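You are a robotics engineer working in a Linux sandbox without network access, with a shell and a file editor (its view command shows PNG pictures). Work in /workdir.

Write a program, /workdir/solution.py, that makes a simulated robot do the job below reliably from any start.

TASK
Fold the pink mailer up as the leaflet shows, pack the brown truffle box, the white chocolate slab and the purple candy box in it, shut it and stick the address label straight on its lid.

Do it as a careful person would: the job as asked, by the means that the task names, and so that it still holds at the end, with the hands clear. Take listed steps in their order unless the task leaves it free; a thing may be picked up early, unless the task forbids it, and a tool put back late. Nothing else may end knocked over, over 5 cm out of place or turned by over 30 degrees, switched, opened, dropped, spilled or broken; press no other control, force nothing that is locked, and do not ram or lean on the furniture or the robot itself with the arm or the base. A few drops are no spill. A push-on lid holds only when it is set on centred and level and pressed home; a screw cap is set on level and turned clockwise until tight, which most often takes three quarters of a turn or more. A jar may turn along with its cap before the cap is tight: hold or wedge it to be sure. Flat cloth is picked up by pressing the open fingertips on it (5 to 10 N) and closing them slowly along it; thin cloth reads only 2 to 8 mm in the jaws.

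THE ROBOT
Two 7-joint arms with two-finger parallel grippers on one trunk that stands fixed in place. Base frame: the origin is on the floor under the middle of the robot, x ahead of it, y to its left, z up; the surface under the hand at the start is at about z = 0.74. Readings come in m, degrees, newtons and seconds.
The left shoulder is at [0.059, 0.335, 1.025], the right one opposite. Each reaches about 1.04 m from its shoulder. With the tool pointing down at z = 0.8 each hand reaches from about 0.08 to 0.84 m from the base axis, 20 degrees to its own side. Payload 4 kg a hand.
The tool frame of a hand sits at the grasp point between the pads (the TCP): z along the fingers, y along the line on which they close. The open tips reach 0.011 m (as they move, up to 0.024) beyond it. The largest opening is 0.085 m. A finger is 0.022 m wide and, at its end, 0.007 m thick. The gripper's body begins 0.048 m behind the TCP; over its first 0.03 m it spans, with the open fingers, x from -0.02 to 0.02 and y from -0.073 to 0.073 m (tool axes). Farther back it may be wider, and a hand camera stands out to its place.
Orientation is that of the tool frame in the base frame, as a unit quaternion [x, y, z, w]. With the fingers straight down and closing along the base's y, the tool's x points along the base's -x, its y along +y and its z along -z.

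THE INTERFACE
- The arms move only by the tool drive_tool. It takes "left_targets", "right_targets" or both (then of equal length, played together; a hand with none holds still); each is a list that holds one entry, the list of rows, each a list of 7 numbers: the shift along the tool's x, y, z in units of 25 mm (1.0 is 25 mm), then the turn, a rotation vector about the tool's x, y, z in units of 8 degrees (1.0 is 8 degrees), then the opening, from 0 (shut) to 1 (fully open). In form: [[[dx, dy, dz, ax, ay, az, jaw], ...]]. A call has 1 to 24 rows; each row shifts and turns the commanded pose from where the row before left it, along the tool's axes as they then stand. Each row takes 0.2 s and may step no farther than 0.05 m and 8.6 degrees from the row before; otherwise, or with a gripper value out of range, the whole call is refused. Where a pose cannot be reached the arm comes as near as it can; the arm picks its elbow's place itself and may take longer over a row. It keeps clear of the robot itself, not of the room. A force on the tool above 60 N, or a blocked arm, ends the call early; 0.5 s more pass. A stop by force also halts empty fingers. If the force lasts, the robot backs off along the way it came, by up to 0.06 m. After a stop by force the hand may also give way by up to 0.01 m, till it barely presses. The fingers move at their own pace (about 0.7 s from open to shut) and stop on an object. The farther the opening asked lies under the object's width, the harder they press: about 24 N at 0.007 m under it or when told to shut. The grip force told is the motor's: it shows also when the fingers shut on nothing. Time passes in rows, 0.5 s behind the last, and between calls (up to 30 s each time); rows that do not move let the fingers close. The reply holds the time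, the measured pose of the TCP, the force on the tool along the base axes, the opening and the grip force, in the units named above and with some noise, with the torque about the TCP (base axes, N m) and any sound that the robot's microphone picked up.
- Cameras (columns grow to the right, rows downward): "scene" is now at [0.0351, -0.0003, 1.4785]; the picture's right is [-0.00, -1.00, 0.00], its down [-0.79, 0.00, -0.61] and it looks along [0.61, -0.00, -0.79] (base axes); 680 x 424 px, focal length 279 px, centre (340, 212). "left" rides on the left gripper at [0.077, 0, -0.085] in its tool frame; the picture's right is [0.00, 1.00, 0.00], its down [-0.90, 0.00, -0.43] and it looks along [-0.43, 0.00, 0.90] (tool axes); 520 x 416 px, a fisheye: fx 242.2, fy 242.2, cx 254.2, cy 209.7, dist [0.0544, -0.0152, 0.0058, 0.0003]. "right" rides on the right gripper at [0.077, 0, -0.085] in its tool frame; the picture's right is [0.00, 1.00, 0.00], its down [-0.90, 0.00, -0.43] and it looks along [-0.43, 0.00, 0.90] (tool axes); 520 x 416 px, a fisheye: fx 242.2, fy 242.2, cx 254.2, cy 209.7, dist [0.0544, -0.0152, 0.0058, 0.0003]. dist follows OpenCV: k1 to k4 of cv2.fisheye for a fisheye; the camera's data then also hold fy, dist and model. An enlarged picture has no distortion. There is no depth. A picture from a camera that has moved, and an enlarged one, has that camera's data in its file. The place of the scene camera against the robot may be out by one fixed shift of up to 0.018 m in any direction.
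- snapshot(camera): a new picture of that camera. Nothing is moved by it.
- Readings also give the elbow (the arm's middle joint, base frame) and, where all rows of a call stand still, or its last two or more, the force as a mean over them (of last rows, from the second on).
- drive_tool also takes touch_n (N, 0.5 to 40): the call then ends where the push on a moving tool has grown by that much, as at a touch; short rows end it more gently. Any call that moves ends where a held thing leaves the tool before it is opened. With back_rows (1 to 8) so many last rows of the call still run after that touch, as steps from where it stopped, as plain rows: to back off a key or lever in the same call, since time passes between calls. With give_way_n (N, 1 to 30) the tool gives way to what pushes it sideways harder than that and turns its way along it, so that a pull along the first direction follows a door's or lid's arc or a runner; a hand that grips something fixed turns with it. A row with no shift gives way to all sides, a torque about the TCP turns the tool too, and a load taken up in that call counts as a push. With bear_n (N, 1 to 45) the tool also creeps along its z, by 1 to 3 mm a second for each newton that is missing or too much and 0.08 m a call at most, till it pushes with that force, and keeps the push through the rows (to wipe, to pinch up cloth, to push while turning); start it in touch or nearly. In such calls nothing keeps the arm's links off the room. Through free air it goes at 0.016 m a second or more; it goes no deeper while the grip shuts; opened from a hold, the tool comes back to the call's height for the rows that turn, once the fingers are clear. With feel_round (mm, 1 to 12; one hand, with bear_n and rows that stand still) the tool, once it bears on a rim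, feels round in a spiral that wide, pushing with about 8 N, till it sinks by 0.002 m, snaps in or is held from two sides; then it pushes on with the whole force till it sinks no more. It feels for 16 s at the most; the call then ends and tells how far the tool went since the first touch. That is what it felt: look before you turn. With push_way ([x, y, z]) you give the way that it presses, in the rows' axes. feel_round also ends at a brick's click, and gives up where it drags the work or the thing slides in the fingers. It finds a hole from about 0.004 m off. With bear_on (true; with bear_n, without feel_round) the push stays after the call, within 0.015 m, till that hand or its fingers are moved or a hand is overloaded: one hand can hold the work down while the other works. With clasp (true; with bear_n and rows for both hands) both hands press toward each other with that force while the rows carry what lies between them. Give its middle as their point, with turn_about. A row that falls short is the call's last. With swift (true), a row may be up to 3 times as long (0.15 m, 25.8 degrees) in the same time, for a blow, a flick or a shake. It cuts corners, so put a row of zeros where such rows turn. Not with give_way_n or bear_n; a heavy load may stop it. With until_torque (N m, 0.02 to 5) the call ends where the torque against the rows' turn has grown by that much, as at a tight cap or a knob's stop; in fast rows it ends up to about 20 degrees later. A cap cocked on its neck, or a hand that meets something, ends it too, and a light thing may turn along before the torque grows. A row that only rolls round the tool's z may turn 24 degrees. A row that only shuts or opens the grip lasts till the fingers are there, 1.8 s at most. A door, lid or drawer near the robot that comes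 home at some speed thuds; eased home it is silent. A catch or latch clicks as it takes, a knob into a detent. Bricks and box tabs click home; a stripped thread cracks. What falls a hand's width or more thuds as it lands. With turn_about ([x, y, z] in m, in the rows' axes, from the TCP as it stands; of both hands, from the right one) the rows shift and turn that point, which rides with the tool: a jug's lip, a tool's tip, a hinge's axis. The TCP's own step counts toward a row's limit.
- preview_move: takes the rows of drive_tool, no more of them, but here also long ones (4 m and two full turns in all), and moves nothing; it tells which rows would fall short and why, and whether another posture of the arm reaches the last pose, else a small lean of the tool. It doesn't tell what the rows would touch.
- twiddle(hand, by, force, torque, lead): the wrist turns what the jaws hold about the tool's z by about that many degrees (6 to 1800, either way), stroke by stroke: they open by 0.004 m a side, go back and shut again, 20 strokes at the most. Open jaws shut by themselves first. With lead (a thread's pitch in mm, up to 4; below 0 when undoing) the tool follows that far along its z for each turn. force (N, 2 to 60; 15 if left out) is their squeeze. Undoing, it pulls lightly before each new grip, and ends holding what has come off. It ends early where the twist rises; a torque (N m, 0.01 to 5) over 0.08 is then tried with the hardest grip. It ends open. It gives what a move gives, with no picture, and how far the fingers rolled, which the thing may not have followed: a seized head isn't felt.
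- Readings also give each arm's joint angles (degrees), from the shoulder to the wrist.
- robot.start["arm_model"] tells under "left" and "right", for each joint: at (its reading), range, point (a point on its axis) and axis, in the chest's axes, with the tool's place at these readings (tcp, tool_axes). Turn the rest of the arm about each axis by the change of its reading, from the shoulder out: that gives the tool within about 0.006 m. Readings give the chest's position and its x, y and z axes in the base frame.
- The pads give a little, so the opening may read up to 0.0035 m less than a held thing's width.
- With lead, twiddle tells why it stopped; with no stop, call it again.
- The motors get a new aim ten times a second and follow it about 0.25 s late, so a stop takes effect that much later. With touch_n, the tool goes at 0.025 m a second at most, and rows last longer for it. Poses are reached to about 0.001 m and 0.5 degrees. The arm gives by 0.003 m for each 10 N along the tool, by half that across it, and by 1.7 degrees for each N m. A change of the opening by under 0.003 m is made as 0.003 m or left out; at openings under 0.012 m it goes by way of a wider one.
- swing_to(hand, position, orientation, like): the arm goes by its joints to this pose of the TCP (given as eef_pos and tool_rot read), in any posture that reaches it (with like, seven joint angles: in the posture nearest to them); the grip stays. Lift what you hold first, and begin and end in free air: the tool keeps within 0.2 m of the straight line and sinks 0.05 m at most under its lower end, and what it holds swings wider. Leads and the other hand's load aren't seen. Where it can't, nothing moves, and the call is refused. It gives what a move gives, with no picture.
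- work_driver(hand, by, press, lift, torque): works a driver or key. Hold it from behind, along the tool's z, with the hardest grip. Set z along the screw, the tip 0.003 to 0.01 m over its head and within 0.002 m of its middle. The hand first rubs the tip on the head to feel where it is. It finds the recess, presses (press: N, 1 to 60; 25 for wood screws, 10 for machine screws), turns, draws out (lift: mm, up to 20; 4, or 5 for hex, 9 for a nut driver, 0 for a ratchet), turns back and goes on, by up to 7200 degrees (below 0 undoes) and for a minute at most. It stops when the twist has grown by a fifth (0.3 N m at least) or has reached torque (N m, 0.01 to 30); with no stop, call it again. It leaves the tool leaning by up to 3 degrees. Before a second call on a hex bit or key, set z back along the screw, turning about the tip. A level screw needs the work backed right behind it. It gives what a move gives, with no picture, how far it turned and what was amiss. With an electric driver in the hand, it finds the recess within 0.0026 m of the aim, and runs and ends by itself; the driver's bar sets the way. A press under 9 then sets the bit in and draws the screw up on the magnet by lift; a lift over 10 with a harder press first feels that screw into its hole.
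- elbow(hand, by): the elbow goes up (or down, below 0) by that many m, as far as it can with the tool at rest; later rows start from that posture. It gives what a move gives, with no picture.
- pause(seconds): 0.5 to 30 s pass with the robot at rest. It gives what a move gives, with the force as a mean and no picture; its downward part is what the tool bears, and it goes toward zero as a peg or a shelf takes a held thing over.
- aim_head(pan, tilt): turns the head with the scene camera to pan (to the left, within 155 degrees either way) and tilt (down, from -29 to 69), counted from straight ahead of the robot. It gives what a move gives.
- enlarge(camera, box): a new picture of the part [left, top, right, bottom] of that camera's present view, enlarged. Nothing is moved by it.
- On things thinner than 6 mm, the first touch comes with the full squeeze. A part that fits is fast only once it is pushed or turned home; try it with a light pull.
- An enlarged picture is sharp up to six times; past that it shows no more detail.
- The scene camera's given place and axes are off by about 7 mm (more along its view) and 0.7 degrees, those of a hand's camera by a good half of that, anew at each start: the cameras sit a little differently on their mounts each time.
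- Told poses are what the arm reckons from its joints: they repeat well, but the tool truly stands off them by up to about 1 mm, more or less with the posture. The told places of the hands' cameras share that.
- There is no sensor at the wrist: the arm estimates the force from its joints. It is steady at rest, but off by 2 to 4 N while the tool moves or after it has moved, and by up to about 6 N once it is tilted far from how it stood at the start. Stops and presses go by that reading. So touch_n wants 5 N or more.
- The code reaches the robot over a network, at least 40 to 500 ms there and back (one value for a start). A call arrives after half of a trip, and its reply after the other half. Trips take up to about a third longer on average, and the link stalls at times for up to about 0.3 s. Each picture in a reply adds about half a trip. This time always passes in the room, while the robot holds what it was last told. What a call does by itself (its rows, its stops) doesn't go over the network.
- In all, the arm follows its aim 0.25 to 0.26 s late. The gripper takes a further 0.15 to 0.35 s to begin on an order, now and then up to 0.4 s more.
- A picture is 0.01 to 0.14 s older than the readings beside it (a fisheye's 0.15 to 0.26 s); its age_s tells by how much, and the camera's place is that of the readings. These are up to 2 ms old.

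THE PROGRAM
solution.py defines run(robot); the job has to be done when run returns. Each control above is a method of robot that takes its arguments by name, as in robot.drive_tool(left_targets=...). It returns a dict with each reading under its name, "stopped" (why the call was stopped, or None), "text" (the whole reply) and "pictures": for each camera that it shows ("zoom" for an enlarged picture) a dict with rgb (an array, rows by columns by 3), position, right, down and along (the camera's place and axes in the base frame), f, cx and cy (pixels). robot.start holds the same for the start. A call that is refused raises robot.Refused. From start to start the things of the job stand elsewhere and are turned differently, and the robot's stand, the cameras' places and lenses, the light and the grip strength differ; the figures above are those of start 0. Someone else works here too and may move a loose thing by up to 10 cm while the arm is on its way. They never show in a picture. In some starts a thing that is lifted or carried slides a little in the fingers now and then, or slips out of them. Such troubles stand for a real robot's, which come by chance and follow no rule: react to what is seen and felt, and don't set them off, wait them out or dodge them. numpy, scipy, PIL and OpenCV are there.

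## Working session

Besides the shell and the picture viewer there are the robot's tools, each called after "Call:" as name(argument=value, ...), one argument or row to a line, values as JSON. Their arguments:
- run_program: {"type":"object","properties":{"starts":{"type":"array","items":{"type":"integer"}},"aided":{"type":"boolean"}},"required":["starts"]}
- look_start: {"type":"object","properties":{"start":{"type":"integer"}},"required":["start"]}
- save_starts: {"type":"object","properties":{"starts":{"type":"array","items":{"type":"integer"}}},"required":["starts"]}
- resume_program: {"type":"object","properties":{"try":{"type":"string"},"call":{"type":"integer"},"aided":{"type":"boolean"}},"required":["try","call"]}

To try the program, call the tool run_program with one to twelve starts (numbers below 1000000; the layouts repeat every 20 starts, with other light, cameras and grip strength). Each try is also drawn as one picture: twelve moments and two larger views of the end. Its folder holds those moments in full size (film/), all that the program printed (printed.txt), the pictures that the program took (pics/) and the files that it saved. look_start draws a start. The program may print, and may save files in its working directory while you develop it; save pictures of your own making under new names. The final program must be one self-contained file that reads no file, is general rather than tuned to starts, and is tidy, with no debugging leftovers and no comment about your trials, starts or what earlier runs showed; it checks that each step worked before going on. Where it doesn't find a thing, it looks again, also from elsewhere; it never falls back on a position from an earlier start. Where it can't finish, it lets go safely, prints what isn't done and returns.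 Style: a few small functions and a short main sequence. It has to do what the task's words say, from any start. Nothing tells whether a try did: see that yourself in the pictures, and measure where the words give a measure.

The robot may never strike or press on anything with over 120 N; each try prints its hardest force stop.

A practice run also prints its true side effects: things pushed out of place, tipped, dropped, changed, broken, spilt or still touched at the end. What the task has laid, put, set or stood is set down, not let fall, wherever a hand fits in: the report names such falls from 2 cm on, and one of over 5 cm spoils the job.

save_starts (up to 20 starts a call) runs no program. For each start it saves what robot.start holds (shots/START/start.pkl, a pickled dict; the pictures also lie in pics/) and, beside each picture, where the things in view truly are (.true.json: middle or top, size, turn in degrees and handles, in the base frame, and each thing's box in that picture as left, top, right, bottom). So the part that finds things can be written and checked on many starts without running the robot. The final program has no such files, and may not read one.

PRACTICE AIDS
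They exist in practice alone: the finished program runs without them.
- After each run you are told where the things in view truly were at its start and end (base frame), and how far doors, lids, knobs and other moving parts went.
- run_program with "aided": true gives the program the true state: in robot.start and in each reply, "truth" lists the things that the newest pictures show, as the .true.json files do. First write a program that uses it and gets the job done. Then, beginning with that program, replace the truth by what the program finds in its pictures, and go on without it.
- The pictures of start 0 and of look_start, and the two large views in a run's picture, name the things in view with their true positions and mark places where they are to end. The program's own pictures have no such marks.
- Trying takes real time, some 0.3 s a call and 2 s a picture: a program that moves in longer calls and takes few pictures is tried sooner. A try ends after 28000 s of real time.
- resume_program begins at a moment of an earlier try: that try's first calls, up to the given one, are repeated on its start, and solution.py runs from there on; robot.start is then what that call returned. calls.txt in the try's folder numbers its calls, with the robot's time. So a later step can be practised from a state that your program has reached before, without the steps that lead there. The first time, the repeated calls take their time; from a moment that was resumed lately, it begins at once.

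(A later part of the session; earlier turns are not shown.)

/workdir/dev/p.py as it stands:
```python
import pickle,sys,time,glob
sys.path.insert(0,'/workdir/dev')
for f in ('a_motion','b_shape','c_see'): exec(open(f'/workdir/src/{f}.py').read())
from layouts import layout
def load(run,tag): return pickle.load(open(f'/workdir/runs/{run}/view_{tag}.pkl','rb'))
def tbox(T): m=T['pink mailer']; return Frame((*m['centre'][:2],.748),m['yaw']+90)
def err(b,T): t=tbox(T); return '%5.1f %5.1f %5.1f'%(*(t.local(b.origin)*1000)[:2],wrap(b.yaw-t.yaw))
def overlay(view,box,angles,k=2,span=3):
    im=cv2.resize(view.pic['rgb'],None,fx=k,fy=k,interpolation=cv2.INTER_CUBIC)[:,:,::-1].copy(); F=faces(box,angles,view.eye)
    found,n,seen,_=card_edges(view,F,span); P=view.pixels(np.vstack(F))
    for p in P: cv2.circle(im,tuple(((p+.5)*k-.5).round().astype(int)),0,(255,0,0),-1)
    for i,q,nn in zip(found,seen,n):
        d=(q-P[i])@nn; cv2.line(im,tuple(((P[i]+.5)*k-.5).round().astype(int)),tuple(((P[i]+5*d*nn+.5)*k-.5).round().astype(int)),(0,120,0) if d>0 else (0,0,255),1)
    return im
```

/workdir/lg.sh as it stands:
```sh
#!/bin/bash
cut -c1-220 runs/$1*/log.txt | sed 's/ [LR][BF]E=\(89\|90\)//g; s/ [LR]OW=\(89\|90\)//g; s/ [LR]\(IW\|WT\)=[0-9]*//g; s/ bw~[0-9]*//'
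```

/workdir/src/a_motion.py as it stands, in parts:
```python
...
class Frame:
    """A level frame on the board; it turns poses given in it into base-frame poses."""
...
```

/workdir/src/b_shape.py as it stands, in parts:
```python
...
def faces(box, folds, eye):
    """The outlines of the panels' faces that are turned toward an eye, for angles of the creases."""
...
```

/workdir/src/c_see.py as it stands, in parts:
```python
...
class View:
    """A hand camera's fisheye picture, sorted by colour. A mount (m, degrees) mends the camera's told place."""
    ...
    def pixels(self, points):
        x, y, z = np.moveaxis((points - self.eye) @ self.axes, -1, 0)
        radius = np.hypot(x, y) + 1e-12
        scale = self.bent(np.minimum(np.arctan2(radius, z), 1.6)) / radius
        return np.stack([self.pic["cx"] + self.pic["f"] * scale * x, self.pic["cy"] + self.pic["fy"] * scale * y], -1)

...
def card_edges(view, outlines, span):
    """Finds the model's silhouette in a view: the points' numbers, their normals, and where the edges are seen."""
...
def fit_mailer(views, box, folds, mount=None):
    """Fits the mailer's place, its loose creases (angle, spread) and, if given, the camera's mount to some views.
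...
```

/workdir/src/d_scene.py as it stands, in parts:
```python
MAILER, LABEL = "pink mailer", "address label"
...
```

```bash
cd /workdir; python3 dev/odd.py 050 | cut -c1-200; echo; ./lg.sh 050_start28 | sed -n '/took/,$p' | grep -v "mailer 0\.9" | cut -c1-200
```

```text
== 050_start21 touch 0.1 onx3 
  see 10l mailer 0.52 0.2s err 0.9,1.0,0.2 was 2.1,3.2,1.5 front=57 back=94 lid=1
NOTE t245 stopped in row 14 (right hand): the held thing left the tool
== 050_start22 touch -0.3  
== 050_start24 touch -0.3  
  see 13l mailer 0.96 0.2s err 3.4,1.0,1.0 was 3.1,0.6,1.3 back=81 lid=0
== 050_start26 touch -0.3  
== 050_start27 touch -0.4  
NOTE t82 left hand out of reach, approached as far as the arm can: row 12 (row 12: the arm would meet the other arm; short by 0.012 m and 2.0 degrees) [56.0, 41.0, 16.0, 62.0, -4.0, 84.0, -4
  see 20l truffle 0.913 0.6s err 6.1,-5.9,0.0 was 27.0,-51.2,1.0
  see 21l truffle 0.391 0.7s MISSED was 8.0,-9.4,1.0
== 050_start28 touch -0.2  
NOTE t354 heard: thud | stopped in row 6 (left hand): the held thing left the tool
  see 33l candy 0.355 0.7s MISSED was -0.9,-4.6,-5.0
  see 37l candy 0.249 0.7s MISSED was -0.8,-0.1,1.0
  see 41l candy 0.260 0.7s MISSED was 0.2,-0.3,1.0
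  see 44l candy 0.494 0.5s MISSED was 1.0,-7.4,0.0
  see 45l candy 0.245 0.8s MISSED was 1.7,-11.3,5.0
== 050_start30 touch -0.1 onx3 
  see 13l mailer 1.00 0.2s err -0.1,3.4,0.5 was 0.1,2.8,0.5 back=81 lid=-1
== 050_start33 touch -0.1 onx3 
  see 07r mailer 0.17 0.8s MISSED was 0.3,0.4,0.0
  see 08r mailer 0.11 0.7s MISSED was 0.3,0.4,0.0
  see 09r mailer 0.55 0.1s err -7.2,-0.6,0.6 was 0.3,0.4,0.0
  see 17l mailer 0.65 0.2s err -0.0,2.3,0.3 was 0.4,2.8,0.6 back=82 lid=0
  see 18l mailer 0.59 0.3s err 1.0,2.2,0.1 was 0.0,1.3,0.3 back=89 lid=-2
  see 20r mailer 0.69 0.2s err -0.4,-0.0,0.2 was 1.7,-0.6,0.1 lid=-0
  see 22l mailer 0.55 0.2s err -0.0,0.2,1.0 was 0.0,1.0,0.0 lid=0
  see 25l mailer 0.61 0.2s err 18.3,1.7,0.9 was -0.0,0.2,1.0 lid=5
  see 26l mailer 0.56 0.2s err -1.8,1.2,-0.8 was 3.8,5.3,-4.1 lid=1
  see 29l mailer 0.58 0.2s err 15.8,1.4,0.3 was -1.8,1.2,-0.8 lid=4
  see 30l mailer 0.61 0.2s err -0.6,0.5,0.4 was 5.7,-2.1,6.3 lid=1
  see 31l mailer 0.56 0.1s err -0.4,1.2,0.5 was -0.6,0.5,0.4 lid=0
  see 34l mailer 0.64 0.2s err 0.5,3.2,-0.1 was -0.4,1.2,0.5 lid=1
  see 35l mailer 0.58 0.2s err -1.1,0.8,0.2 was -0.4,1.2,0.5 lid=0
  see 36l mailer 0.59 0.2s err -0.7,1.9,0.1 was -1.1,0.8,0.2 lid=1
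== 050_start37 touch -0.2  
  see 32l mailer 0.92 0.2s err 6.1,-1.1,0.1 was -6.1,-4.1,-3.0 lid=92
== 050_start38 touch 0.1  
  see 10l mailer 0.66 0.2s err 0.9,2.4,-0.3 was 0.7,3.6,0.8 front=57 back=95 lid=0

took     t284 | d0,-1,1 y-1
  in hand 0.73 [-6.   1.2  0. ]
NOTE t296 stopped in row 1 (left hand): the force on the tool changed by as much as was asked; the commanded pose now lies on the row's line, as far along as the tool got
set      t296 l 11,-18,10 F-1,-2,1 w40.0 | d0,-1,1 y0 BW=89 FW=90
  see 22l truffle 0.879 0.8s err -1.9,-2.0,-2.0 was -4.1,-443.2,-85.0
items [('truffle', 10, -54, 12, 2, 0), ('chocolate', 70, 316, 8, 86, 0), ('candy', 176, 349, 9, -51, 0)]
  see 23l chocolate 0.972 0.8s err 0.2,0.8,0.0 was 0.2,0.6,0.0
  see 24l chocolate 0.951 0.6s err -1.2,0.7,0.0 was 0.2,0.8,0.0
took     t314 | d-1,-1,1 y-1 BW=89
  in hand 0.87 [-1.8  1.8 -0. ]
set      t325 l 6,18,6 F0,-0,4 w39.7 | d-1,-1,1 y-1 BW=89 FW=90
  see 26l chocolate 0.945 0.6s err -0.8,0.7,1.0 was 38.7,260.2,-89.0
items [('truffle', 10, -54, 12, 2, 0), ('chocolate', 8, 59, 11, -5, 0), ('candy', 176, 349, 9, -51, 0)]
  see 27l candy 0.895 0.7s err -0.3,0.5,0.0 was 1.5,0.9,0.0
  see 28l candy 0.903 0.5s err -1.0,0.4,1.0 was -0.3,0.5,0.0
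took     t345 | d-0,-1,1 y-1
  in hand 0.75 [-3.   1.8 -0. ]
NOTE t354 heard: thud | stopped in row 6 (left hand): the held thing left the tool
  see 30l mailer 0.83 0.2s err 0.3,1.4,0.8 was 0.2,1.2,0.7 lid=-1
  see 30l candy 0.537 0.7s err 0.5,-1.6,-3.0 was -204.0,-217.0,-52.0
items [('truffle', 10, -54, 12, 2, 0), ('chocolate', 8, 59, 11, -5, 0), ('candy', -20, 124, 9, 2, 0)]
  see 31l candy 0.870 0.7s err 1.0,0.2,0.0 was -0.5,1.6,-3.0
  see 32l candy 0.865 0.6s err -1.2,0.4,-2.0 was 1.8,-1.9,-3.0
NOTE t364 stopped in row 2 (left hand): the force on the tool changed by as much as was asked; the commanded pose now lies on the row's line, as far along as the tool got
  see 33l mailer 0.83 0.2s err 0.1,1.2,0.1 was -7.1,-13.0,-5.2 lid=-0
  see 33l candy 0.355 0.7s MISSED was -0.9,-4.6,-5.0
  see 34l candy 0.891 0.7s err 0.6,1.5,0.0 was -0.9,-4.6,-5.0
items [('truffle', 8, -48, 12, 0, 0), ('chocolate', 8, 60, 11, -6, 0), ('candy', -16, 118, 9, 2, 0)]
  see 35l candy 0.856 0.7s err 0.4,1.6,0.0 was 0.6,1.5,0.0
  see 36l candy 0.870 0.6s err -0.7,0.9,1.0 was 1.7,-5.5,3.0
NOTE t378 stopped in row 2 (left hand): the force on the tool changed by as much as was asked; the commanded pose now lies on the row's line, as far along as the tool got
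  see 37l candy 0.249 0.7s MISSED was -0.8,-0.1,1.0
  see 38l candy 0.890 0.7s err 0.4,2.4,1.0 was -0.8,-0.1,1.0
items [('truffle', 8, -48, 12, 0, 0), ('chocolate', 7, 61, 11, -5, 0), ('candy', -17, 116, 9, 0, 0)]
  see 39l candy 0.854 0.7s err 0.1,1.5,0.0 was 0.4,2.4,1.0
  see 40l candy 0.873 0.6s err -0.8,0.7,1.0 was -0.3,-4.5,1.0
NOTE t393 stopped in row 2 (left hand): the force on the tool changed by as much as was asked; the commanded pose now lies on the row's line, as far along as the tool got
  see 41l mailer 0.87 0.2s err -0.0,0.6,0.7 was 1.9,-4.9,1.5 lid=-0
  see 41l candy 0.260 0.7s MISSED was 0.2,-0.3,1.0
  see 42l candy 0.888 0.8s err 0.7,1.6,0.0 was 0.2,-0.3,1.0
items [('truffle', 8, -48, 12, 0, 0), ('chocolate', 7, 62, 11, -4, 0), ('candy', -17, 116, 9, 0, 0)]
  see 43l candy 0.855 0.8s err 0.7,0.7,1.0 was 0.7,1.6,0.0
  see 44l candy 0.494 0.5s MISSED was 1.0,-7.4,0.0
  see 45l mailer 0.85 0.2s err 0.4,0.2,0.2 was 7.9,-10.4,4.7 lid=-0
  see 45l candy 0.245 0.8s MISSED was 1.7,-11.3,5.0
  see 46l candy 0.899 0.8s err 1.0,2.2,0.0 was 1.7,-11.3,5.0
items [('truffle', 8, -36, 12, 0, 0), ('chocolate', 9, 64, 11, -2, 0), ('candy', -18, 116, 9, 0, 0)]
```

View /workdir/runs/050_start28/film.png

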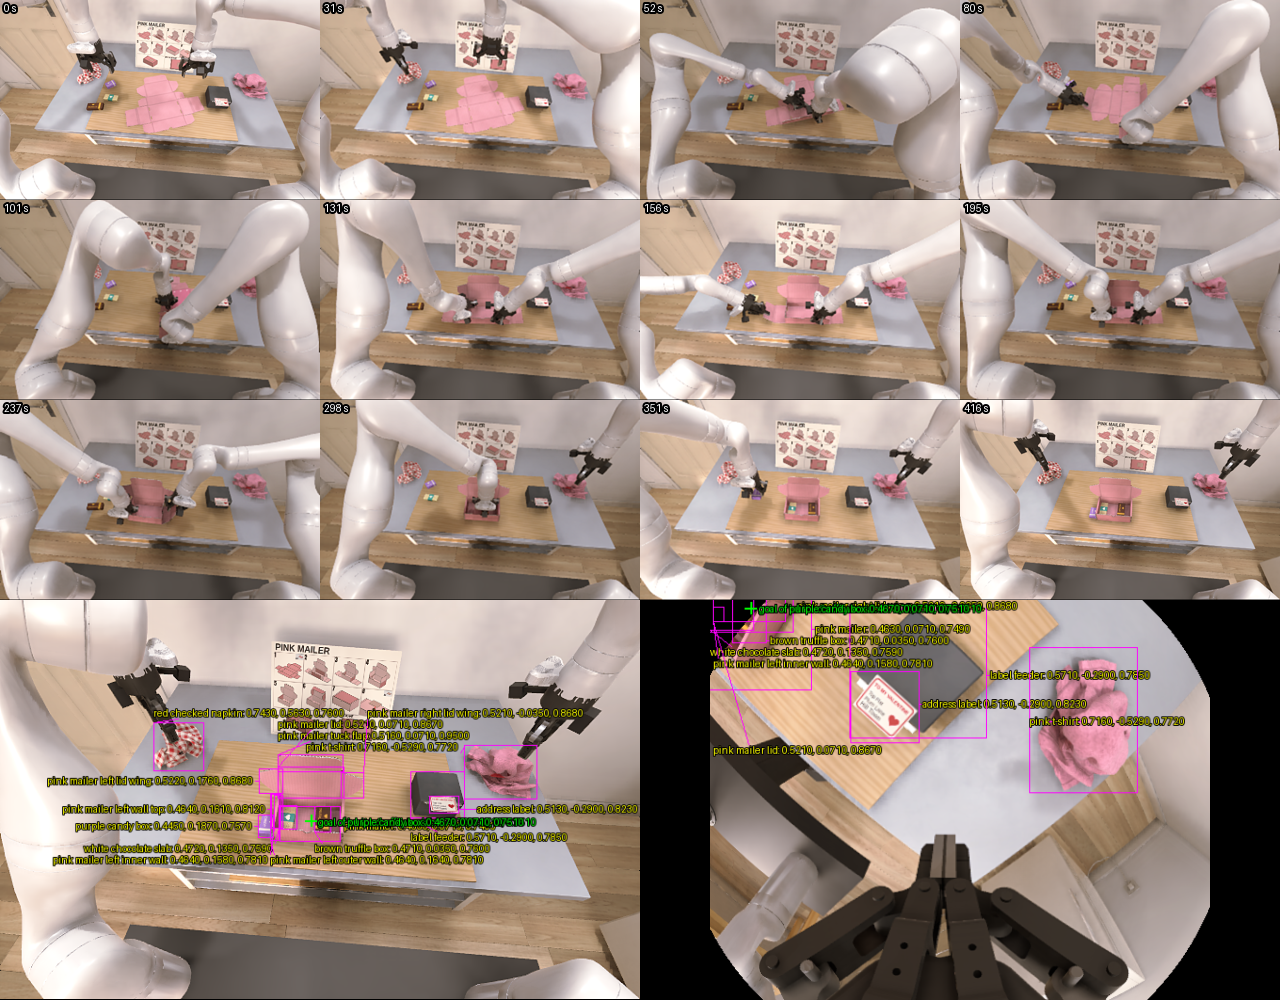

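```bash
cd /workdir && cat dev/show.py; cat dev/bench.py; sed -n 1,40p runs/050_start33/log.txt | cut -c1-180
```

```text
"""python3 dev/show.py cols scale x0,y0,x1,y1 [-m] run:tag ...  -> pics/s.png"""
exec(open('/workdir/dev/p.py').read())
cols=int(sys.argv[1]); k=float(sys.argv[2]); x0,y0,x1,y1=map(int,sys.argv[3].split(',')); ims=[]
for a in sys.argv[4:]:
    if a[0]=='-': continue
    run,tag=a.split(':'); run=run.replace('_','_start'); d=pickle.load(open(glob.glob(f'/workdir/runs/{run}/view_{tag}*.pkl')[0],'rb')); v=View(d['pic'],d['mount'])
    im=v.pic['rgb'][:,:,::-1].copy(); pair=[im]
    if '-m' in sys.argv:
        m=im//3
        for n,c in dict(wood=(90,140,170),pink=(200,150,255),dark=(0,0,0),purple=(255,0,120),teal=(0,255,0),brown=(0,0,255)).items(): m[getattr(v,n)]=c
        pair.append(m)
    for i in pair:
        i=cv2.resize(i[y0:y1,x0:x1],None,fx=k,fy=k,interpolation=cv2.INTER_CUBIC if i is im else cv2.INTER_NEAREST); cv2.putText(i,a,(3,14),0,.5,(255,255,0),1); ims.append(i)
while len(ims)%cols: ims.append(ims[0]*0)
cv2.imwrite('/workdir/pics/s.png',np.vstack([np.hstack(ims[i:i+cols]) for i in range(0,len(ims),cols)]))
"""re-runs the scene's perception on saved views: python3 dev/bench.py <run glob> [mailer] [items] [label] [-v]"""
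import pickle,sys,time,glob
from multiprocessing import Pool
for f in sorted(glob.glob('/workdir/src/[a-i]_*.py')): exec(open(f).read())
cv2.setNumThreads(1)
def one(f):
    d=pickle.load(open(f,'rb')); v=View(d['pic'],d['mount']); out=[]; W=d['where']; tag=f.split('runs/')[1].replace('_start','_').replace('/view_',':')[:-4]
    sc=Scene(None); sc.board=Frame(d['board'],0); sc.places={n:Frame(*p) for n,p in d['places'].items()}; sc.folds=d['folds']
    w=[x for x in W if x not in('approach','view','run','<module>','fold_box','fold_side','pack','pack_item','shift_item','shut','survey') or x=='survey' and 'two_views' not in W][-1]
    names=[]
    if 'mailer' in sys.argv and w not in('survey','take_item','take_label','seek') and not(w=='fetch_label' and d['read']['right_eef_pos'][1]>sc.box.origin[1]-.15): names+=[MAILER]
    if 'items' in sys.argv and d['hand']=='left' and w in('take_item','look_in','seek','survey','two_views'): names+=list(ITEMS)
    if 'label' in sys.argv and d['hand']=='right' and w in('take_label','survey','two_views'): names+=[LABEL]
    for n in names:
        ok=sc.spot(v,n); t=d['T'].get(n); e=None
        if ok and t: F=Frame(t['centre'],t['yaw']+90*(n not in ITEMS)); p=sc.places[n]; e=(*F.local(p.origin)[:2]*1000,wrap(p.yaw-F.yaw,180))
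        out.append((tag,w,n.split()[1],n in d['now'],sc.share,e,ok))
    if 'label' in sys.argv and LABEL in d['now'] and d['hand']=='left' and w in('fetch_label','look_at_lid'):
        t=d['now'][LABEL]
        if abs(sc.box.local(t['centre'])[1])<.1:
            p=label_over_lid(v,sc.box,*((HOVER-DROOP,SAG) if w=='fetch_label' else ())); F=Frame(t['centre'],t['yaw']+90)
            out.append((tag,w,'label',True,v.score,p and (*F.local(p.origin)[:2]*1000,wrap(p.yaw-F.yaw)),bool(p)))
    return out
R=sum(Pool(2).map(one,sorted(glob.glob(f'/workdir/runs/{sys.argv[1]}*/view_*.pkl'))),[])
for n,w in sorted({(r[2],r[1]) for r in R}):
    G=[r for r in R if (r[2],r[1])==(n,w)]; g=[r for r in G if r[5] and np.hypot(*r[5][:2])<22]; bad=[r for r in G if r[5] and r not in g]; miss=[r for r in G if not r[6]]
    o=f'{n:9} {w:12} {len(g)}/{len(G)}'
    if g: E=np.array([r[5] for r in g]); o+=f' score {np.percentile([r[4] for r in g],[0,50]).round(2)} mean {E.mean(0).round(1)} sd {E.std(0).round(1)} max {abs(E).max(0).round(1)}'
    if miss: o+=' missed<=%.2f'%max(r[4] for r in miss)+(str([r[0] for r in miss]) if n in('mailer','label') and w not in('survey','two_views') else '')
    if bad: o+=' WRONG '+str([(r[0],round(r[4],2),r[3]) for r in bad])
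    print(o)
    if '-v' in sys.argv: print('    ',[(r[0],round(r[4],2),np.round(r[5],1).tolist()) for r in sorted(g,key=lambda r:r[4])[:3]])
  see 03l mailer 0.53 0.4s err -7.4,5.1,-0.3
NOTE t25 stopped in row 2 (left hand): the force on the tool changed by as much as was asked; the commanded pose now lies on the row's line, as far along as the tool got
touch -0.1 [-1.5, 0.3, 0.7]
mount left [-0.2 -5.9  9.4 -0.1  0.2  0.1] 0.97
  calibrated [0.3 0.4 0. ] 0.02
  see 01l truffle 0.937 0.8s err -1.8,1.1,0.0
  see 01l chocolate 0.957 0.8s err -0.3,1.0,0.0
  see 01l candy 0.950 0.8s err 1.7,0.4,-1.0
  see 05r mailer 0.16 0.8s MISSED was 0.3,0.4,0.0
  see 06r mailer 0.15 0.8s MISSED was 0.3,0.4,0.0
  see 07r mailer 0.17 0.8s MISSED was 0.3,0.4,0.0
  see 08r mailer 0.11 0.7s MISSED was 0.3,0.4,0.0
  see 09r mailer 0.55 0.1s err -7.2,-0.6,0.6 was 0.3,0.4,0.0
mount right [-3.6 -4.4 13.9 -0.3  0.1  0.1] 1.0
  calibrated [0.3 0.3 0. ] -0.45
  see 02r label 0.864 0.7s err 1.2,-0.8,-1.0
  see 11r mailer 0.90 0.1s err -1.0,-1.4,-0.4 was 0.3,0.3,-0.4
lift     t64 l 12,-21,10 F-8,3,36 w0.0 r -72,-30,44 F-15,-1,7 w53.5 | d1,1,1 y0 BW=0 FW=45
pinch    t69 l 12,-21,10 F-8,3,36 w0.0 r -64,-30,36 F0,3,1 w2.6 | d1,1,1 y0 BW=0 FW=75
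way [(0.498, 0.026, -1), (0.54, -0.02, 90)]
turned   t80 r -70,-30,95 F1,-2,-1 w30.0 | d2,-1,1 y1 BW=-0 FW=56
  see 12l mailer 0.84 0.1s err 1.6,-1.6,-0.1 was -2.0,1.0,-1.0 front=54
  see 13l mailer 0.86 0.1s err 1.6,-0.4,-0.3 was 1.6,-1.6,-0.1 front=56
lift     t93 l 240,46,39 F14,-2,7 w53.1 r -16,148,7 F-5,2,35 w0.0 | d-4,0,2 y-1 BW=-0 FW=56 TF=44
pinch    t96 l 242,52,22 F-6,1,0 w3.3 r -15,148,7 F-5,1,35 w0.0 | d-3,-1,2 y-1 BW=-0 FW=56 TF=44
swing    t101 l 26,50,198 F3,2,-3 w3.3 r -14,148,7 F-3,0,34 w0.0 | d-1,-1,5 y-1 tilt1 BW=95 FW=56 LOW=-5 LWT=5 L=6
peak     t112 l 16,49,29 F20,11,32 w0.0 r -13,147,7 F-2,-2,32 w0.0 | d-2,-2,1 y-1 BW=146 FW=56 LBE=-17
held     t118 l 9,49,17 F10,6,24 w0.0 r -14,147,7 F-2,-2,32 w0.0 | d-2,-2,1 y-1 BW=163 FW=49 LBE=-78
rest     t121 l 137,51,80 F-2,1,-1 w0.0 r -14,147,7 F-2,-2,33 w0.0 | d-2,-2,2 y-1 BW=95 FW=49 LBE=-40 TF=11
  see 14l mailer 0.89 0.2s err 1.8,-0.2,-0.4 was 1.6,1.7,0.7 front=57 back=95 lid=-0
  see 15r mailer 0.93 0.2s err 0.2,-0.7,-0.6 was 1.8,-0.2,-0.4 front=49 back=95 lid=-1
pinch    t134 r -80,-48,31 F-0,-2,-2 w2.6 | d-1,-0,2 y-0 BW=93 FW=54 RBE=-40
way [(0.534, -0.001, 78), (0.47, 0.035, -3)]
carried  t139 r -55,-47,39 F1,-1,16 w3.3 | d2,0,1 y0 BW=85 FW=89 RBE=-40
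  see 16l mailer 0.88 0.2s err 0.4,2.8,0.6 was -2.0,-0.1,0.0 back=86 lid=-1
ear      t147 l 40,53,21 F-0,-2,-0 w0.0 | d-0,-3,1 y-1 BW=81 FW=89 LBE=167
ear      t157 l -29,58,21 F0,-0,-1 w0.0 | d-0,-3,1 y-1 BW=81 FW=89 LBE=91 LFE=155
eared    t161 l -0,151,52 F-1,-2,0 w0.0 | d-0,-3,1 y-1 FW=89 LBE=91 LFE=86
  see 17l mailer 0.65 0.2s err -0.0,2.3,0.3 was 0.4,2.8,0.6 back=82 lid=0
lift     t167 l -19,178,47 F-3,10,10 w53.1 r -58,-49,38 F1,-1,16 w3.3 | d0,-2,1 y-0 FW=89 LBE=91 LFE=86 LIW=37 LWT=9
```

```bash
cd /workdir && sed -i 's/,teal=(0,255,0),brown=(0,0,255))/,glare=(255,255,255))/' dev/show.py && python3 dev/show.py 4 0.75 0,0,520,416 -m 050_33:03 050_33:05 050_33:17 050_33:25 050_33:26 050_33:34
```

```text
(no output)
```

View /workdir/pics/s.png

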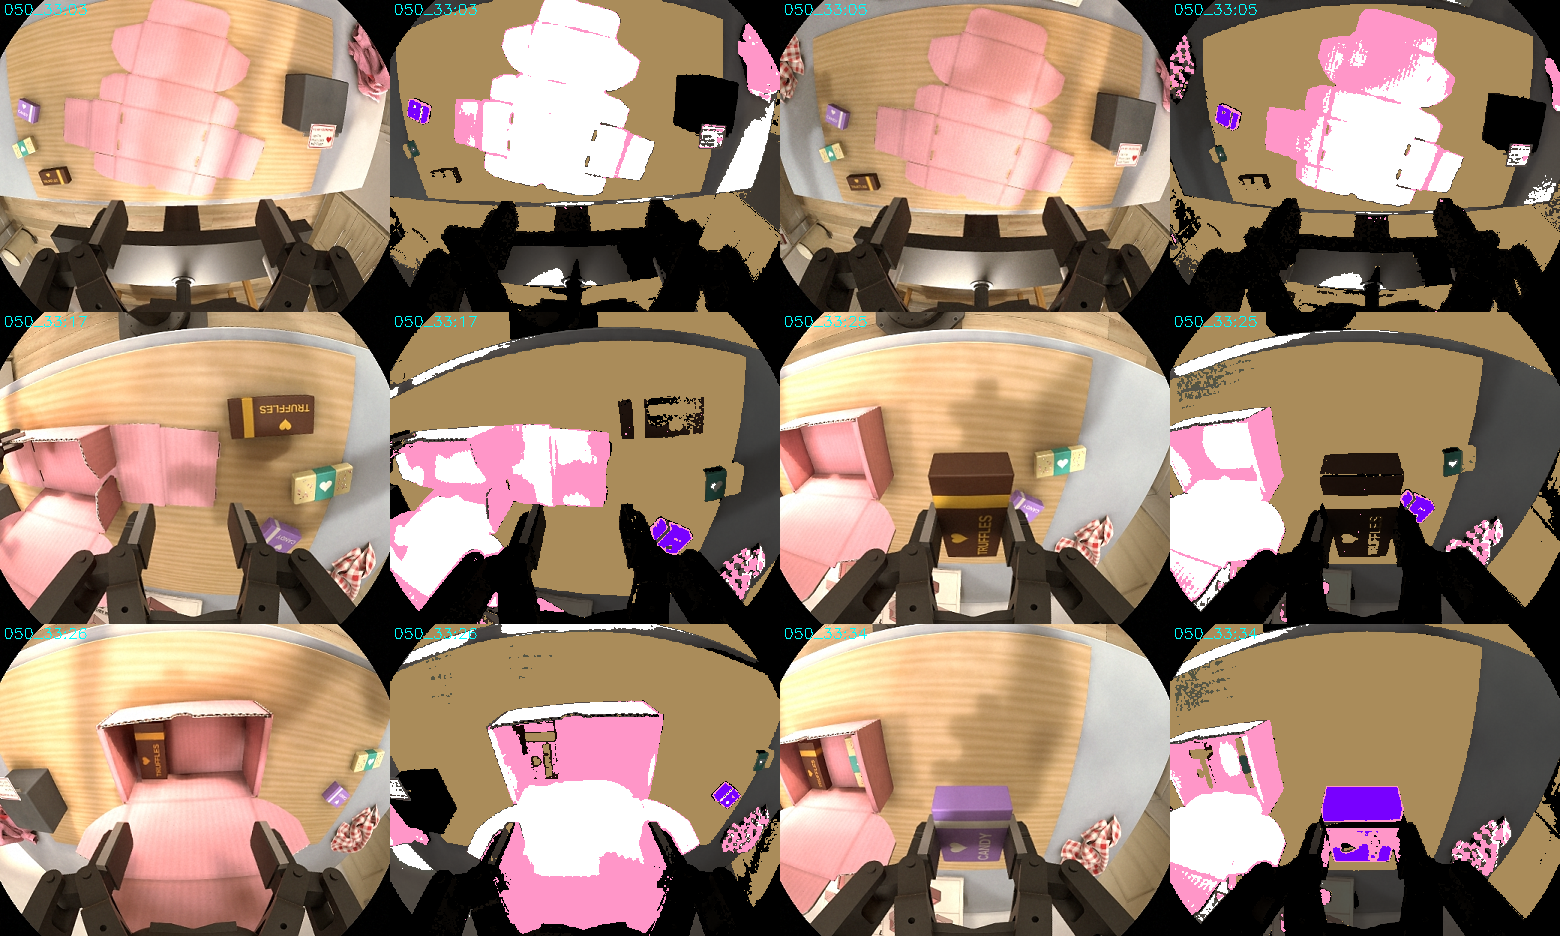

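```bash
cd /workdir && cat dev/p.py; cat > dev/ov.py <<'E'
"""python3 dev/ov.py cols scale run:tag ... : edges of the mailer fit (green ok, red off, blue = open but not found)"""
exec(open('/workdir/dev/p.py').read())
cols=int(sys.argv[1]); k=float(sys.argv[2]); ims=[]
for a in sys.argv[3:]:
    run,tag=a.split(':'); run=run.replace('_','_start'); d=pickle.load(open(glob.glob(f'/workdir/runs/{run}/view_{tag}*.pkl')[0],'rb')); v=View(d['pic'],d['mount'])
    t=d['T'][MAILER]; box=Frame((*t['centre'][:2],d['board'][2]),t['yaw']+90) if MAILER not in d['places'] else Frame((*d['places'][MAILER][0][:2],d['board'][2]),d['places'][MAILER][1])
    place,angles,share=fit_mailer([v],box,d['folds'])
    O=faces(place,angles,v.eye); found,normals,seen,n=card_edges(v,O,3); P=v.pixels(np.vstack(O)); m=((P[found]-seen)*normals).sum(1)
    im=cv2.resize(v.pic['rgb'][:,:,::-1],None,fx=k,fy=k,interpolation=cv2.INTER_CUBIC)
    for p in P: cv2.circle(im,tuple(np.round((p+.5)*k).astype(int)),1,(255,0,0),-1)
    for p,e in zip(seen,m): cv2.circle(im,tuple(np.round((p+.5)*k).astype(int)),2,(0,200,0) if abs(e)<2 else (0,0,255),-1)
    cv2.putText(im,f'{a} {share:.2f} {len(found)}/{n}',(3,14),0,.5,(255,255,0),1); ims.append(im)
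    print(a,share,len(found),n,d['mount'].round(4),{x:d['pic'][x] for x in('f','fy','cx','cy','dist')})
while len(ims)%cols: ims.append(ims[0]*0)
cv2.imwrite('/workdir/pics/s.png',np.vstack([np.hstack(ims[i:i+cols]) for i in range(0,len(ims),cols)]))
E
python3 dev/ov.py 2 1.5 050_33:05 050_33:17 050_33:25 050_33:26; grep -h "^mount" runs/04[89]*/log.txt runs/050*/log.txt | awk '{print}' | sed 's/mount //' | paste - - | cut -c1-140
```

```text
import pickle,sys,time,glob
sys.path.insert(0,'/workdir/dev')
for f in ('a_motion','b_shape','c_see'): exec(open(f'/workdir/src/{f}.py').read())
from layouts import layout
def load(run,tag): return pickle.load(open(f'/workdir/runs/{run}/view_{tag}.pkl','rb'))
def tbox(T): m=T['pink mailer']; return Frame((*m['centre'][:2],.748),m['yaw']+90)
def err(b,T): t=tbox(T); return '%5.1f %5.1f %5.1f'%(*(t.local(b.origin)*1000)[:2],wrap(b.yaw-t.yaw))
def overlay(view,box,angles,k=2,span=3):
    im=cv2.resize(view.pic['rgb'],None,fx=k,fy=k,interpolation=cv2.INTER_CUBIC)[:,:,::-1].copy(); F=faces(box,angles,view.eye)
    found,n,seen,_=card_edges(view,F,span); P=view.pixels(np.vstack(F))
    for p in P: cv2.circle(im,tuple(((p+.5)*k-.5).round().astype(int)),0,(255,0,0),-1)
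    for i,q,nn in zip(found,seen,n):
        d=(q-P[i])@nn; cv2.line(im,tuple(((P[i]+.5)*k-.5).round().astype(int)),tuple(((P[i]+5*d*nn+.5)*k-.5).round().astype(int)),(0,120,0) if d>0 else (0,0,255),1)
    return im
left [ 0.1 -1.9 -1.4  0.1  0.6  0.2] 0.98	right [ 2.1  1.  -2.1  0.  -0.1 -0.1] 1.0
left [ 2.8 -3.7  6.9  0.2  0.2  0.1] 1.01	right [ 4.4  0.5  2.   0.2  0.  -0. ] 1.0
left [-3.4  2.6  6.7  0.2  0.3  0.1] 1.0	right [ 1.8 -0.2  3.5  0.2  0.5  0.2] 0.97
left [ 1.3 -1.9  3.7 -0.1  0.3  0.1] 1.0	right [-0.8 -1.1 -5.9  0.3  0.  -0. ] 1.0
left [ 2.1  4.2 -4.6  0.2  0.1  0.1] 0.98	right [-0.7  0.5 -2.4  0.2  0.3  0.1] 0.97
left [ 3.1  0.7 -3.4 -0.4 -0.4 -0.3] 0.98	right [-0.2  0.4 -0.8 -0.3 -0.  -0. ] 0.99
left [ 4.3  4.3  1.3 -0.2  0.  -0.1] 0.99	right [-0.6  2.2 -0.7 -0.1  0.6  0.3] 1.0
left [0.6 4.3 0.9 0.1 0.2 0.1] 0.99	right [ 3.7  0.3  6.7 -0.2 -0.  -0.1] 1.0
left [-0.7  5.   1.  -0.1  0.2  0.1] 0.98	right [-1.5  0.7 -0.5 -0.2  0.1  0.1] 0.99
left [ 3.3 -0.7 -5.4  0.   0.2  0.1] 1.0	right [-0.6  0.8  1.7 -0.1 -0.2 -0.1] 1.0
left [ 0.5 -2.4  4.8  0.2 -0.1 -0. ] 1.0	right [ 0.8  2.4 -4.9  0.1  0.2  0.1] 1.0
left [ 4.5 -0.7  2.4 -0.2 -0.1 -0.1] 0.99	right [0.1 2.7 0.1 0.1 0.3 0.1] 1.01
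left [-2.5  0.3 -1.3  0.1 -0.3 -0.1] 1.0	right [-4.2  0.5 -6.8  0.1  0.1  0.2] 1.0
left [ 2.2 10.   0.4 -0.3  0.  -0. ] 1.0	right [ 3.2  2.   3.9 -0.2  0.5  0.2] 1.0
left [ 1.5 -2.4 -1.8  0.1  0.1 -0. ] 1.0	right [-1.7  2.7 -4.4  0.5 -0.1  0. ] 1.01
left [ 2.2 -2.7 -7.9 -0.3 -0.4 -0.3] 0.99	right [-1.1 -1.2 -1.1 -0.2 -0.7 -0.3] 0.99
left [ 3.9 -2.2  1.3  0.2  0.2  0.1] 1.0	right [ 1.4  2.4 -5.4 -0.2 -0.1 -0. ] 0.99
left [ 0.7 -0.1 -3.6 -0.5  0.1 -0. ] 1.01	right [-0.8  4.4  1.6 -0.3  0.6  0.3] 0.99
left [-1.  -3.3  6.8  0.1  0.4  0.2] 0.99	right [ 0.7 -1.  -3.4 -0.2  0.2  0.1] 0.99
left [2.9 0.4 0.6 0.  0.2 0.1] 1.0	right [-3.4  0.5 -0.8 -0.1  0.   0.1] 0.99
left [ 1.5 -0.2  4.3 -0.1  0.2  0.1] 1.0	right [ 2.3  2.9  1.3  0.  -0.1 -0. ] 0.99
left [ 1.3  4.6  6.7 -0.4 -0.3 -0.1] 1.01	right [ 0.5 -1.  -5.7 -0.1  0.7  0.3] 0.99
left [ 3.1  1.  -5.1 -0.  -0.3 -0.2] 1.0	right [1.6 4.5 5.7 0.2 0.3 0.1] 1.0
left [ 3.4  0.2 -4.3 -0.2 -0.  -0.1] 1.03	right [ 4.3 -3.  -3.3  0.   0.3  0.1] 0.99
left [-0.5 -1.8 -3.5 -0.5 -0.1  0. ] 0.99	right [3.3 3.  0.4 0.2 0.5 0.2] 1.0
left [-0.2 -5.9  9.4 -0.1  0.2  0.1] 0.97	right [-3.6 -4.4 13.9 -0.3  0.1  0.1] 1.0
left [-1.1 -2.1 -1.6  0.3  0.2  0.1] 1.0	right [ 1.9  4.   5.4  0.2 -0.2 -0.1] 1.0
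left [ 4.3  0.3  6.   0.1 -0.1 -0.1] 1.0	right [-1.   3.1 -5.4 -0.3  0.1  0. ] 0.99Traceback (most recent call last):
  File "/workdir/dev/ov.py", line 6, in <module>
    t=d['T'][MAILER]; box=Frame((*t['centre'][:2],d['board'][2]),t['yaw']+90) if MAILER not in d['places'] else Frame((*d['places'][MAILER][0][:2],d['board'][2]),d['places'][MAILER][1])
             ^^^^^^
NameError: name 'MAILER' is not defined
```

View /workdir/pics/s.png

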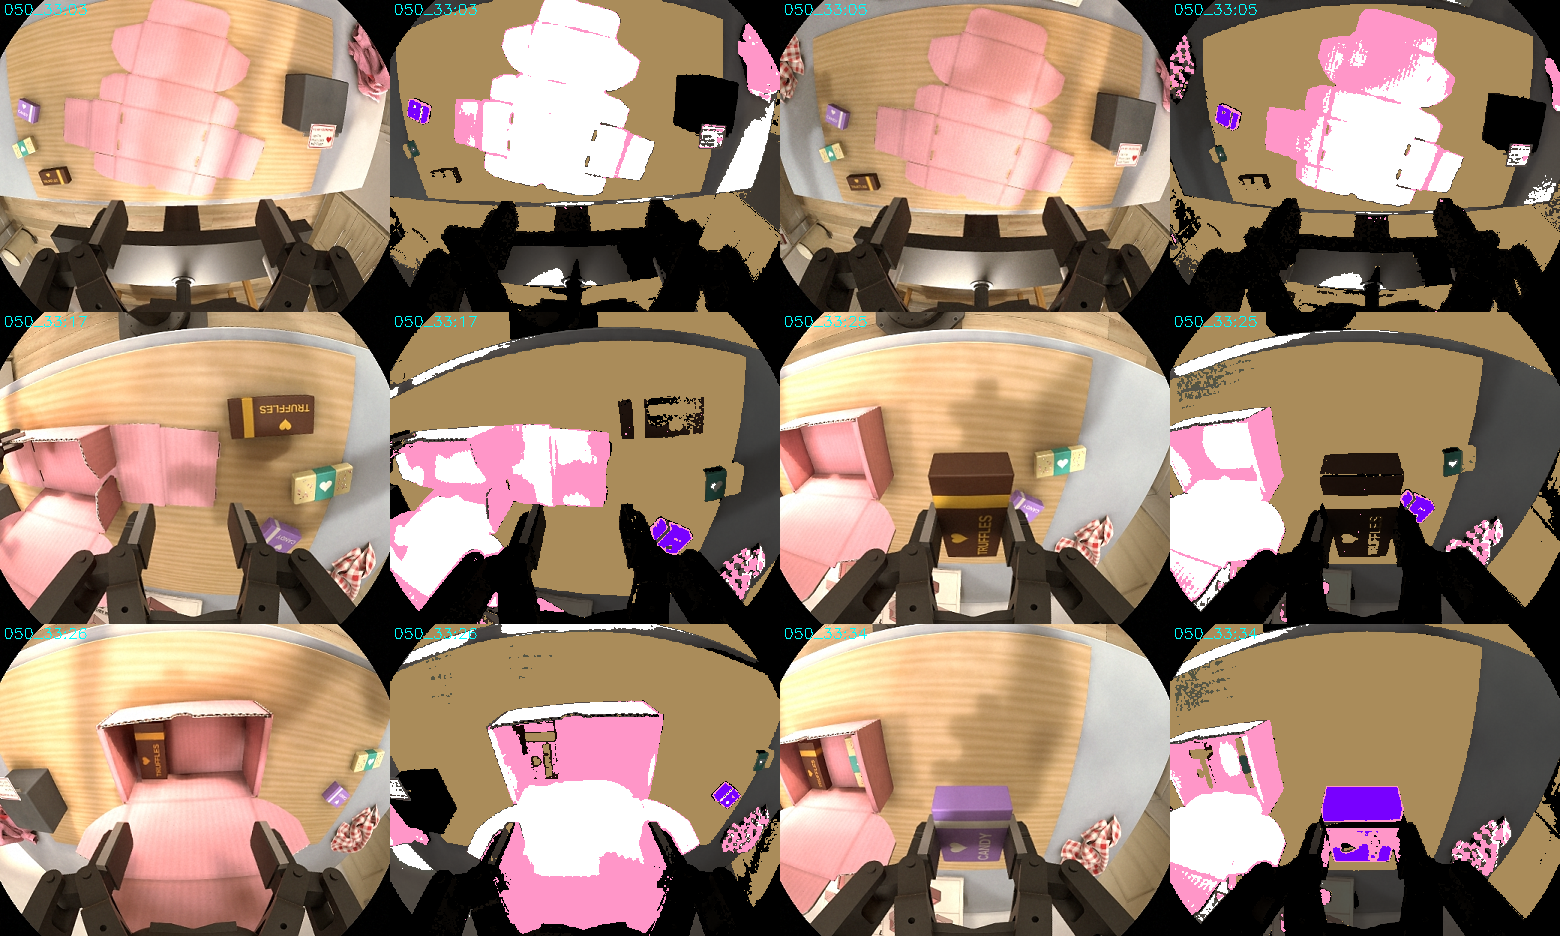

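```bash
cd /workdir && sed -i "s/for f in ('a_motion','b_shape','c_see'):/for f in ('a_motion','b_shape','c_see','d_scene'):/" dev/p.py && python3 dev/ov.py 2 1.5 050_33:05 050_33:17 050_33:25 050_33:26
```

```text
050_33:05 0.4967741935483871 189 309 [0. 0. 0. 0. 0. 0.] {'f': 242.2, 'fy': 242.2, 'cx': 254.2, 'cy': 209.7, 'dist': array([ 0.0544, -0.0152,  0.0058,  0.0003])}
050_33:17 0.6470588235294118 181 272 [-2.000e-04 -5.900e-03  9.400e-03 -7.130e-02  2.076e-01  7.940e-02] {'f': 242.2, 'fy': 242.2, 'cx': 254.2, 'cy': 209.7, 'dist': array([ 0.0544, -0.0152,  0.0058,  0.0003])}
050_33:25 0.6062176165803109 143 194 [-2.000e-04 -5.900e-03  9.400e-03 -7.130e-02  2.076e-01  7.940e-02] {'f': 242.2, 'fy': 242.2, 'cx': 254.2, 'cy': 209.7, 'dist': array([ 0.0544, -0.0152,  0.0058,  0.0003])}
050_33:26 0.5601851851851852 133 209 [-2.000e-04 -5.900e-03  9.400e-03 -7.130e-02  2.076e-01  7.940e-02] {'f': 242.2, 'fy': 242.2, 'cx': 254.2, 'cy': 209.7, 'dist': array([ 0.0544, -0.0152,  0.0058,  0.0003])}
```

View /workdir/pics/s.png

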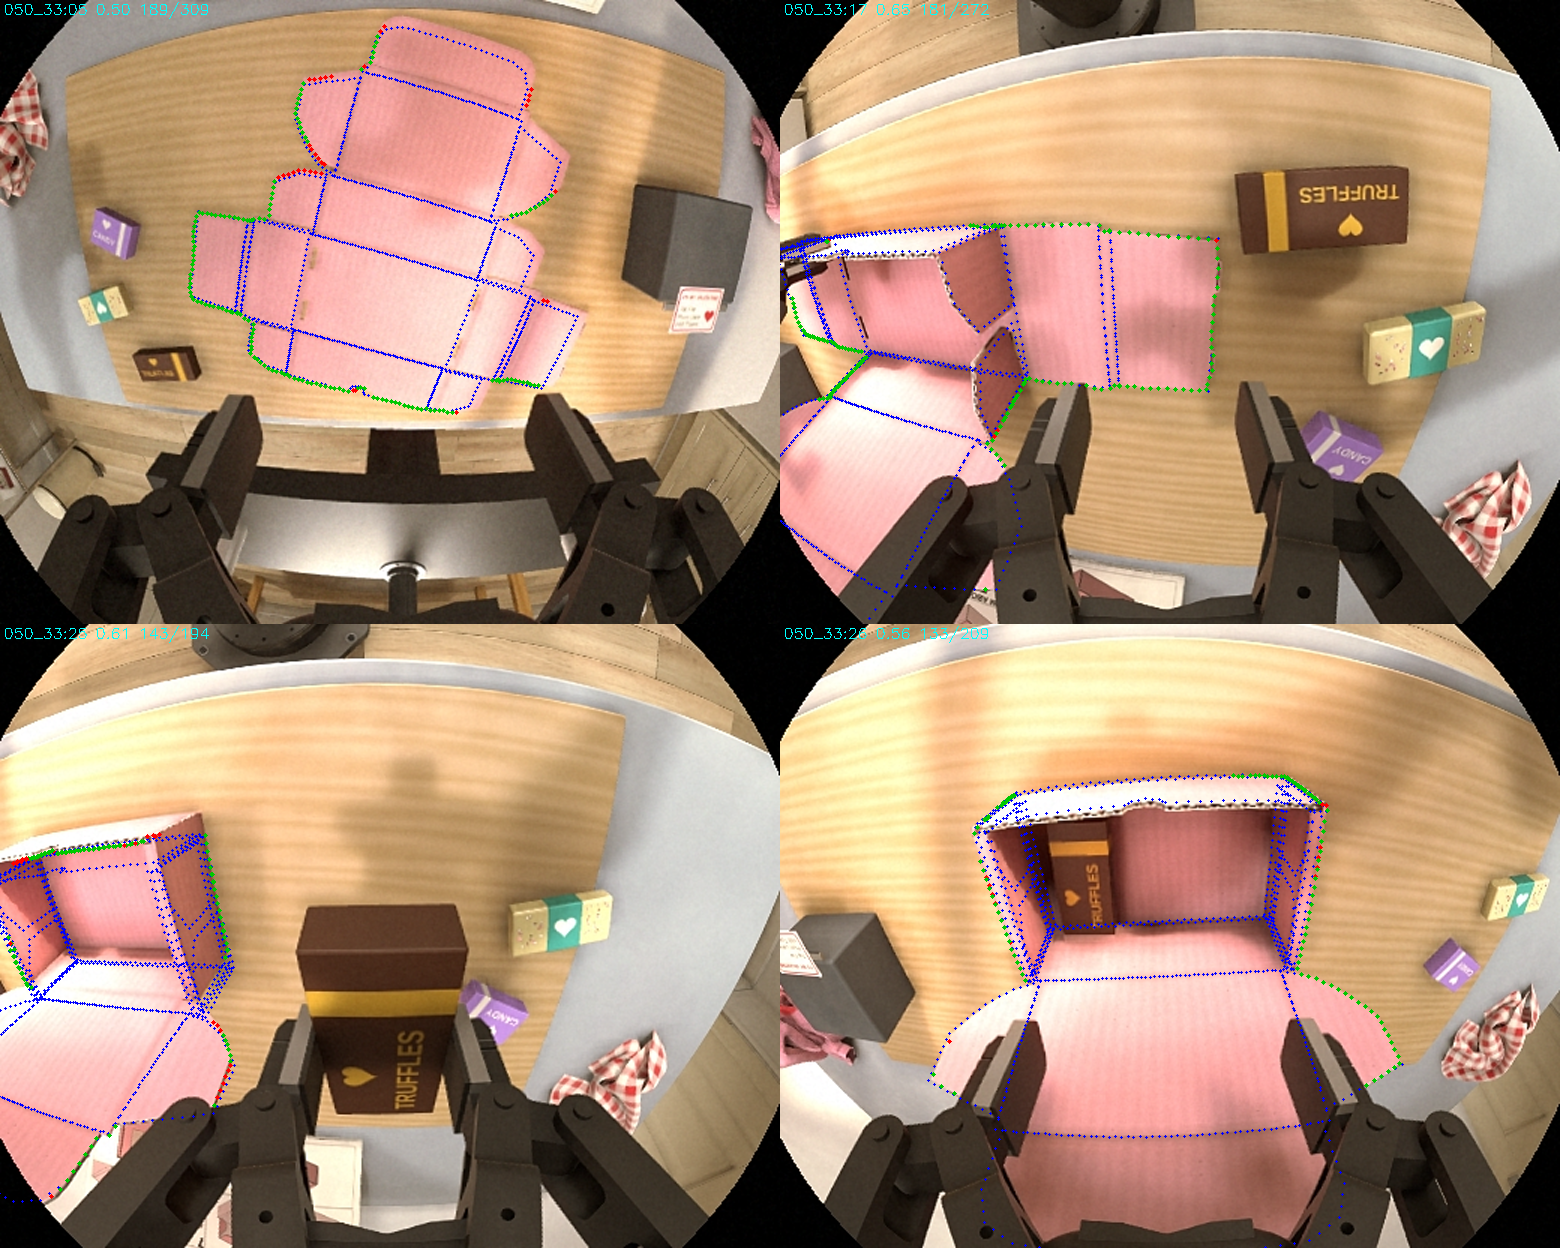

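```bash
cd /workdir && time python3 dev/bench.py "0[45][890]" mailer -v 2>&1 | cut -c1-330
```

```text
multiprocessing.pool.RemoteTraceback: 
"""
Traceback (most recent call last):
  File "/workdir/dev/bench.py", line 7, in one
    d=pickle.load(open(f,'rb')); v=View(d['pic'],d['mount']); out=[]; W=d['where']; tag=f.split('runs/')[1].replace('_start','_').replace('/view_',':')[:-4]
                                                 ~^^^^^^^^^
KeyError: 'mount'
"""

The above exception was the direct cause of the following exception:

Traceback (most recent call last):
  File "/workdir/dev/bench.py", line 24, in <module>
    R=sum(Pool(2).map(one,sorted(glob.glob(f'/workdir/runs/{sys.argv[1]}*/view_*.pkl'))),[])
          ~~~~~~~~~~~^^^^^^^^^^^^^^^^^^^^^^^^^^^^^^^^^^^^^^^^^^^^^^^^^^^^^^^^^^^^^^^^^^^
KeyError: 'mount'
real	1m27.618s
user	2m24.766s
sys	0m4.999s
```

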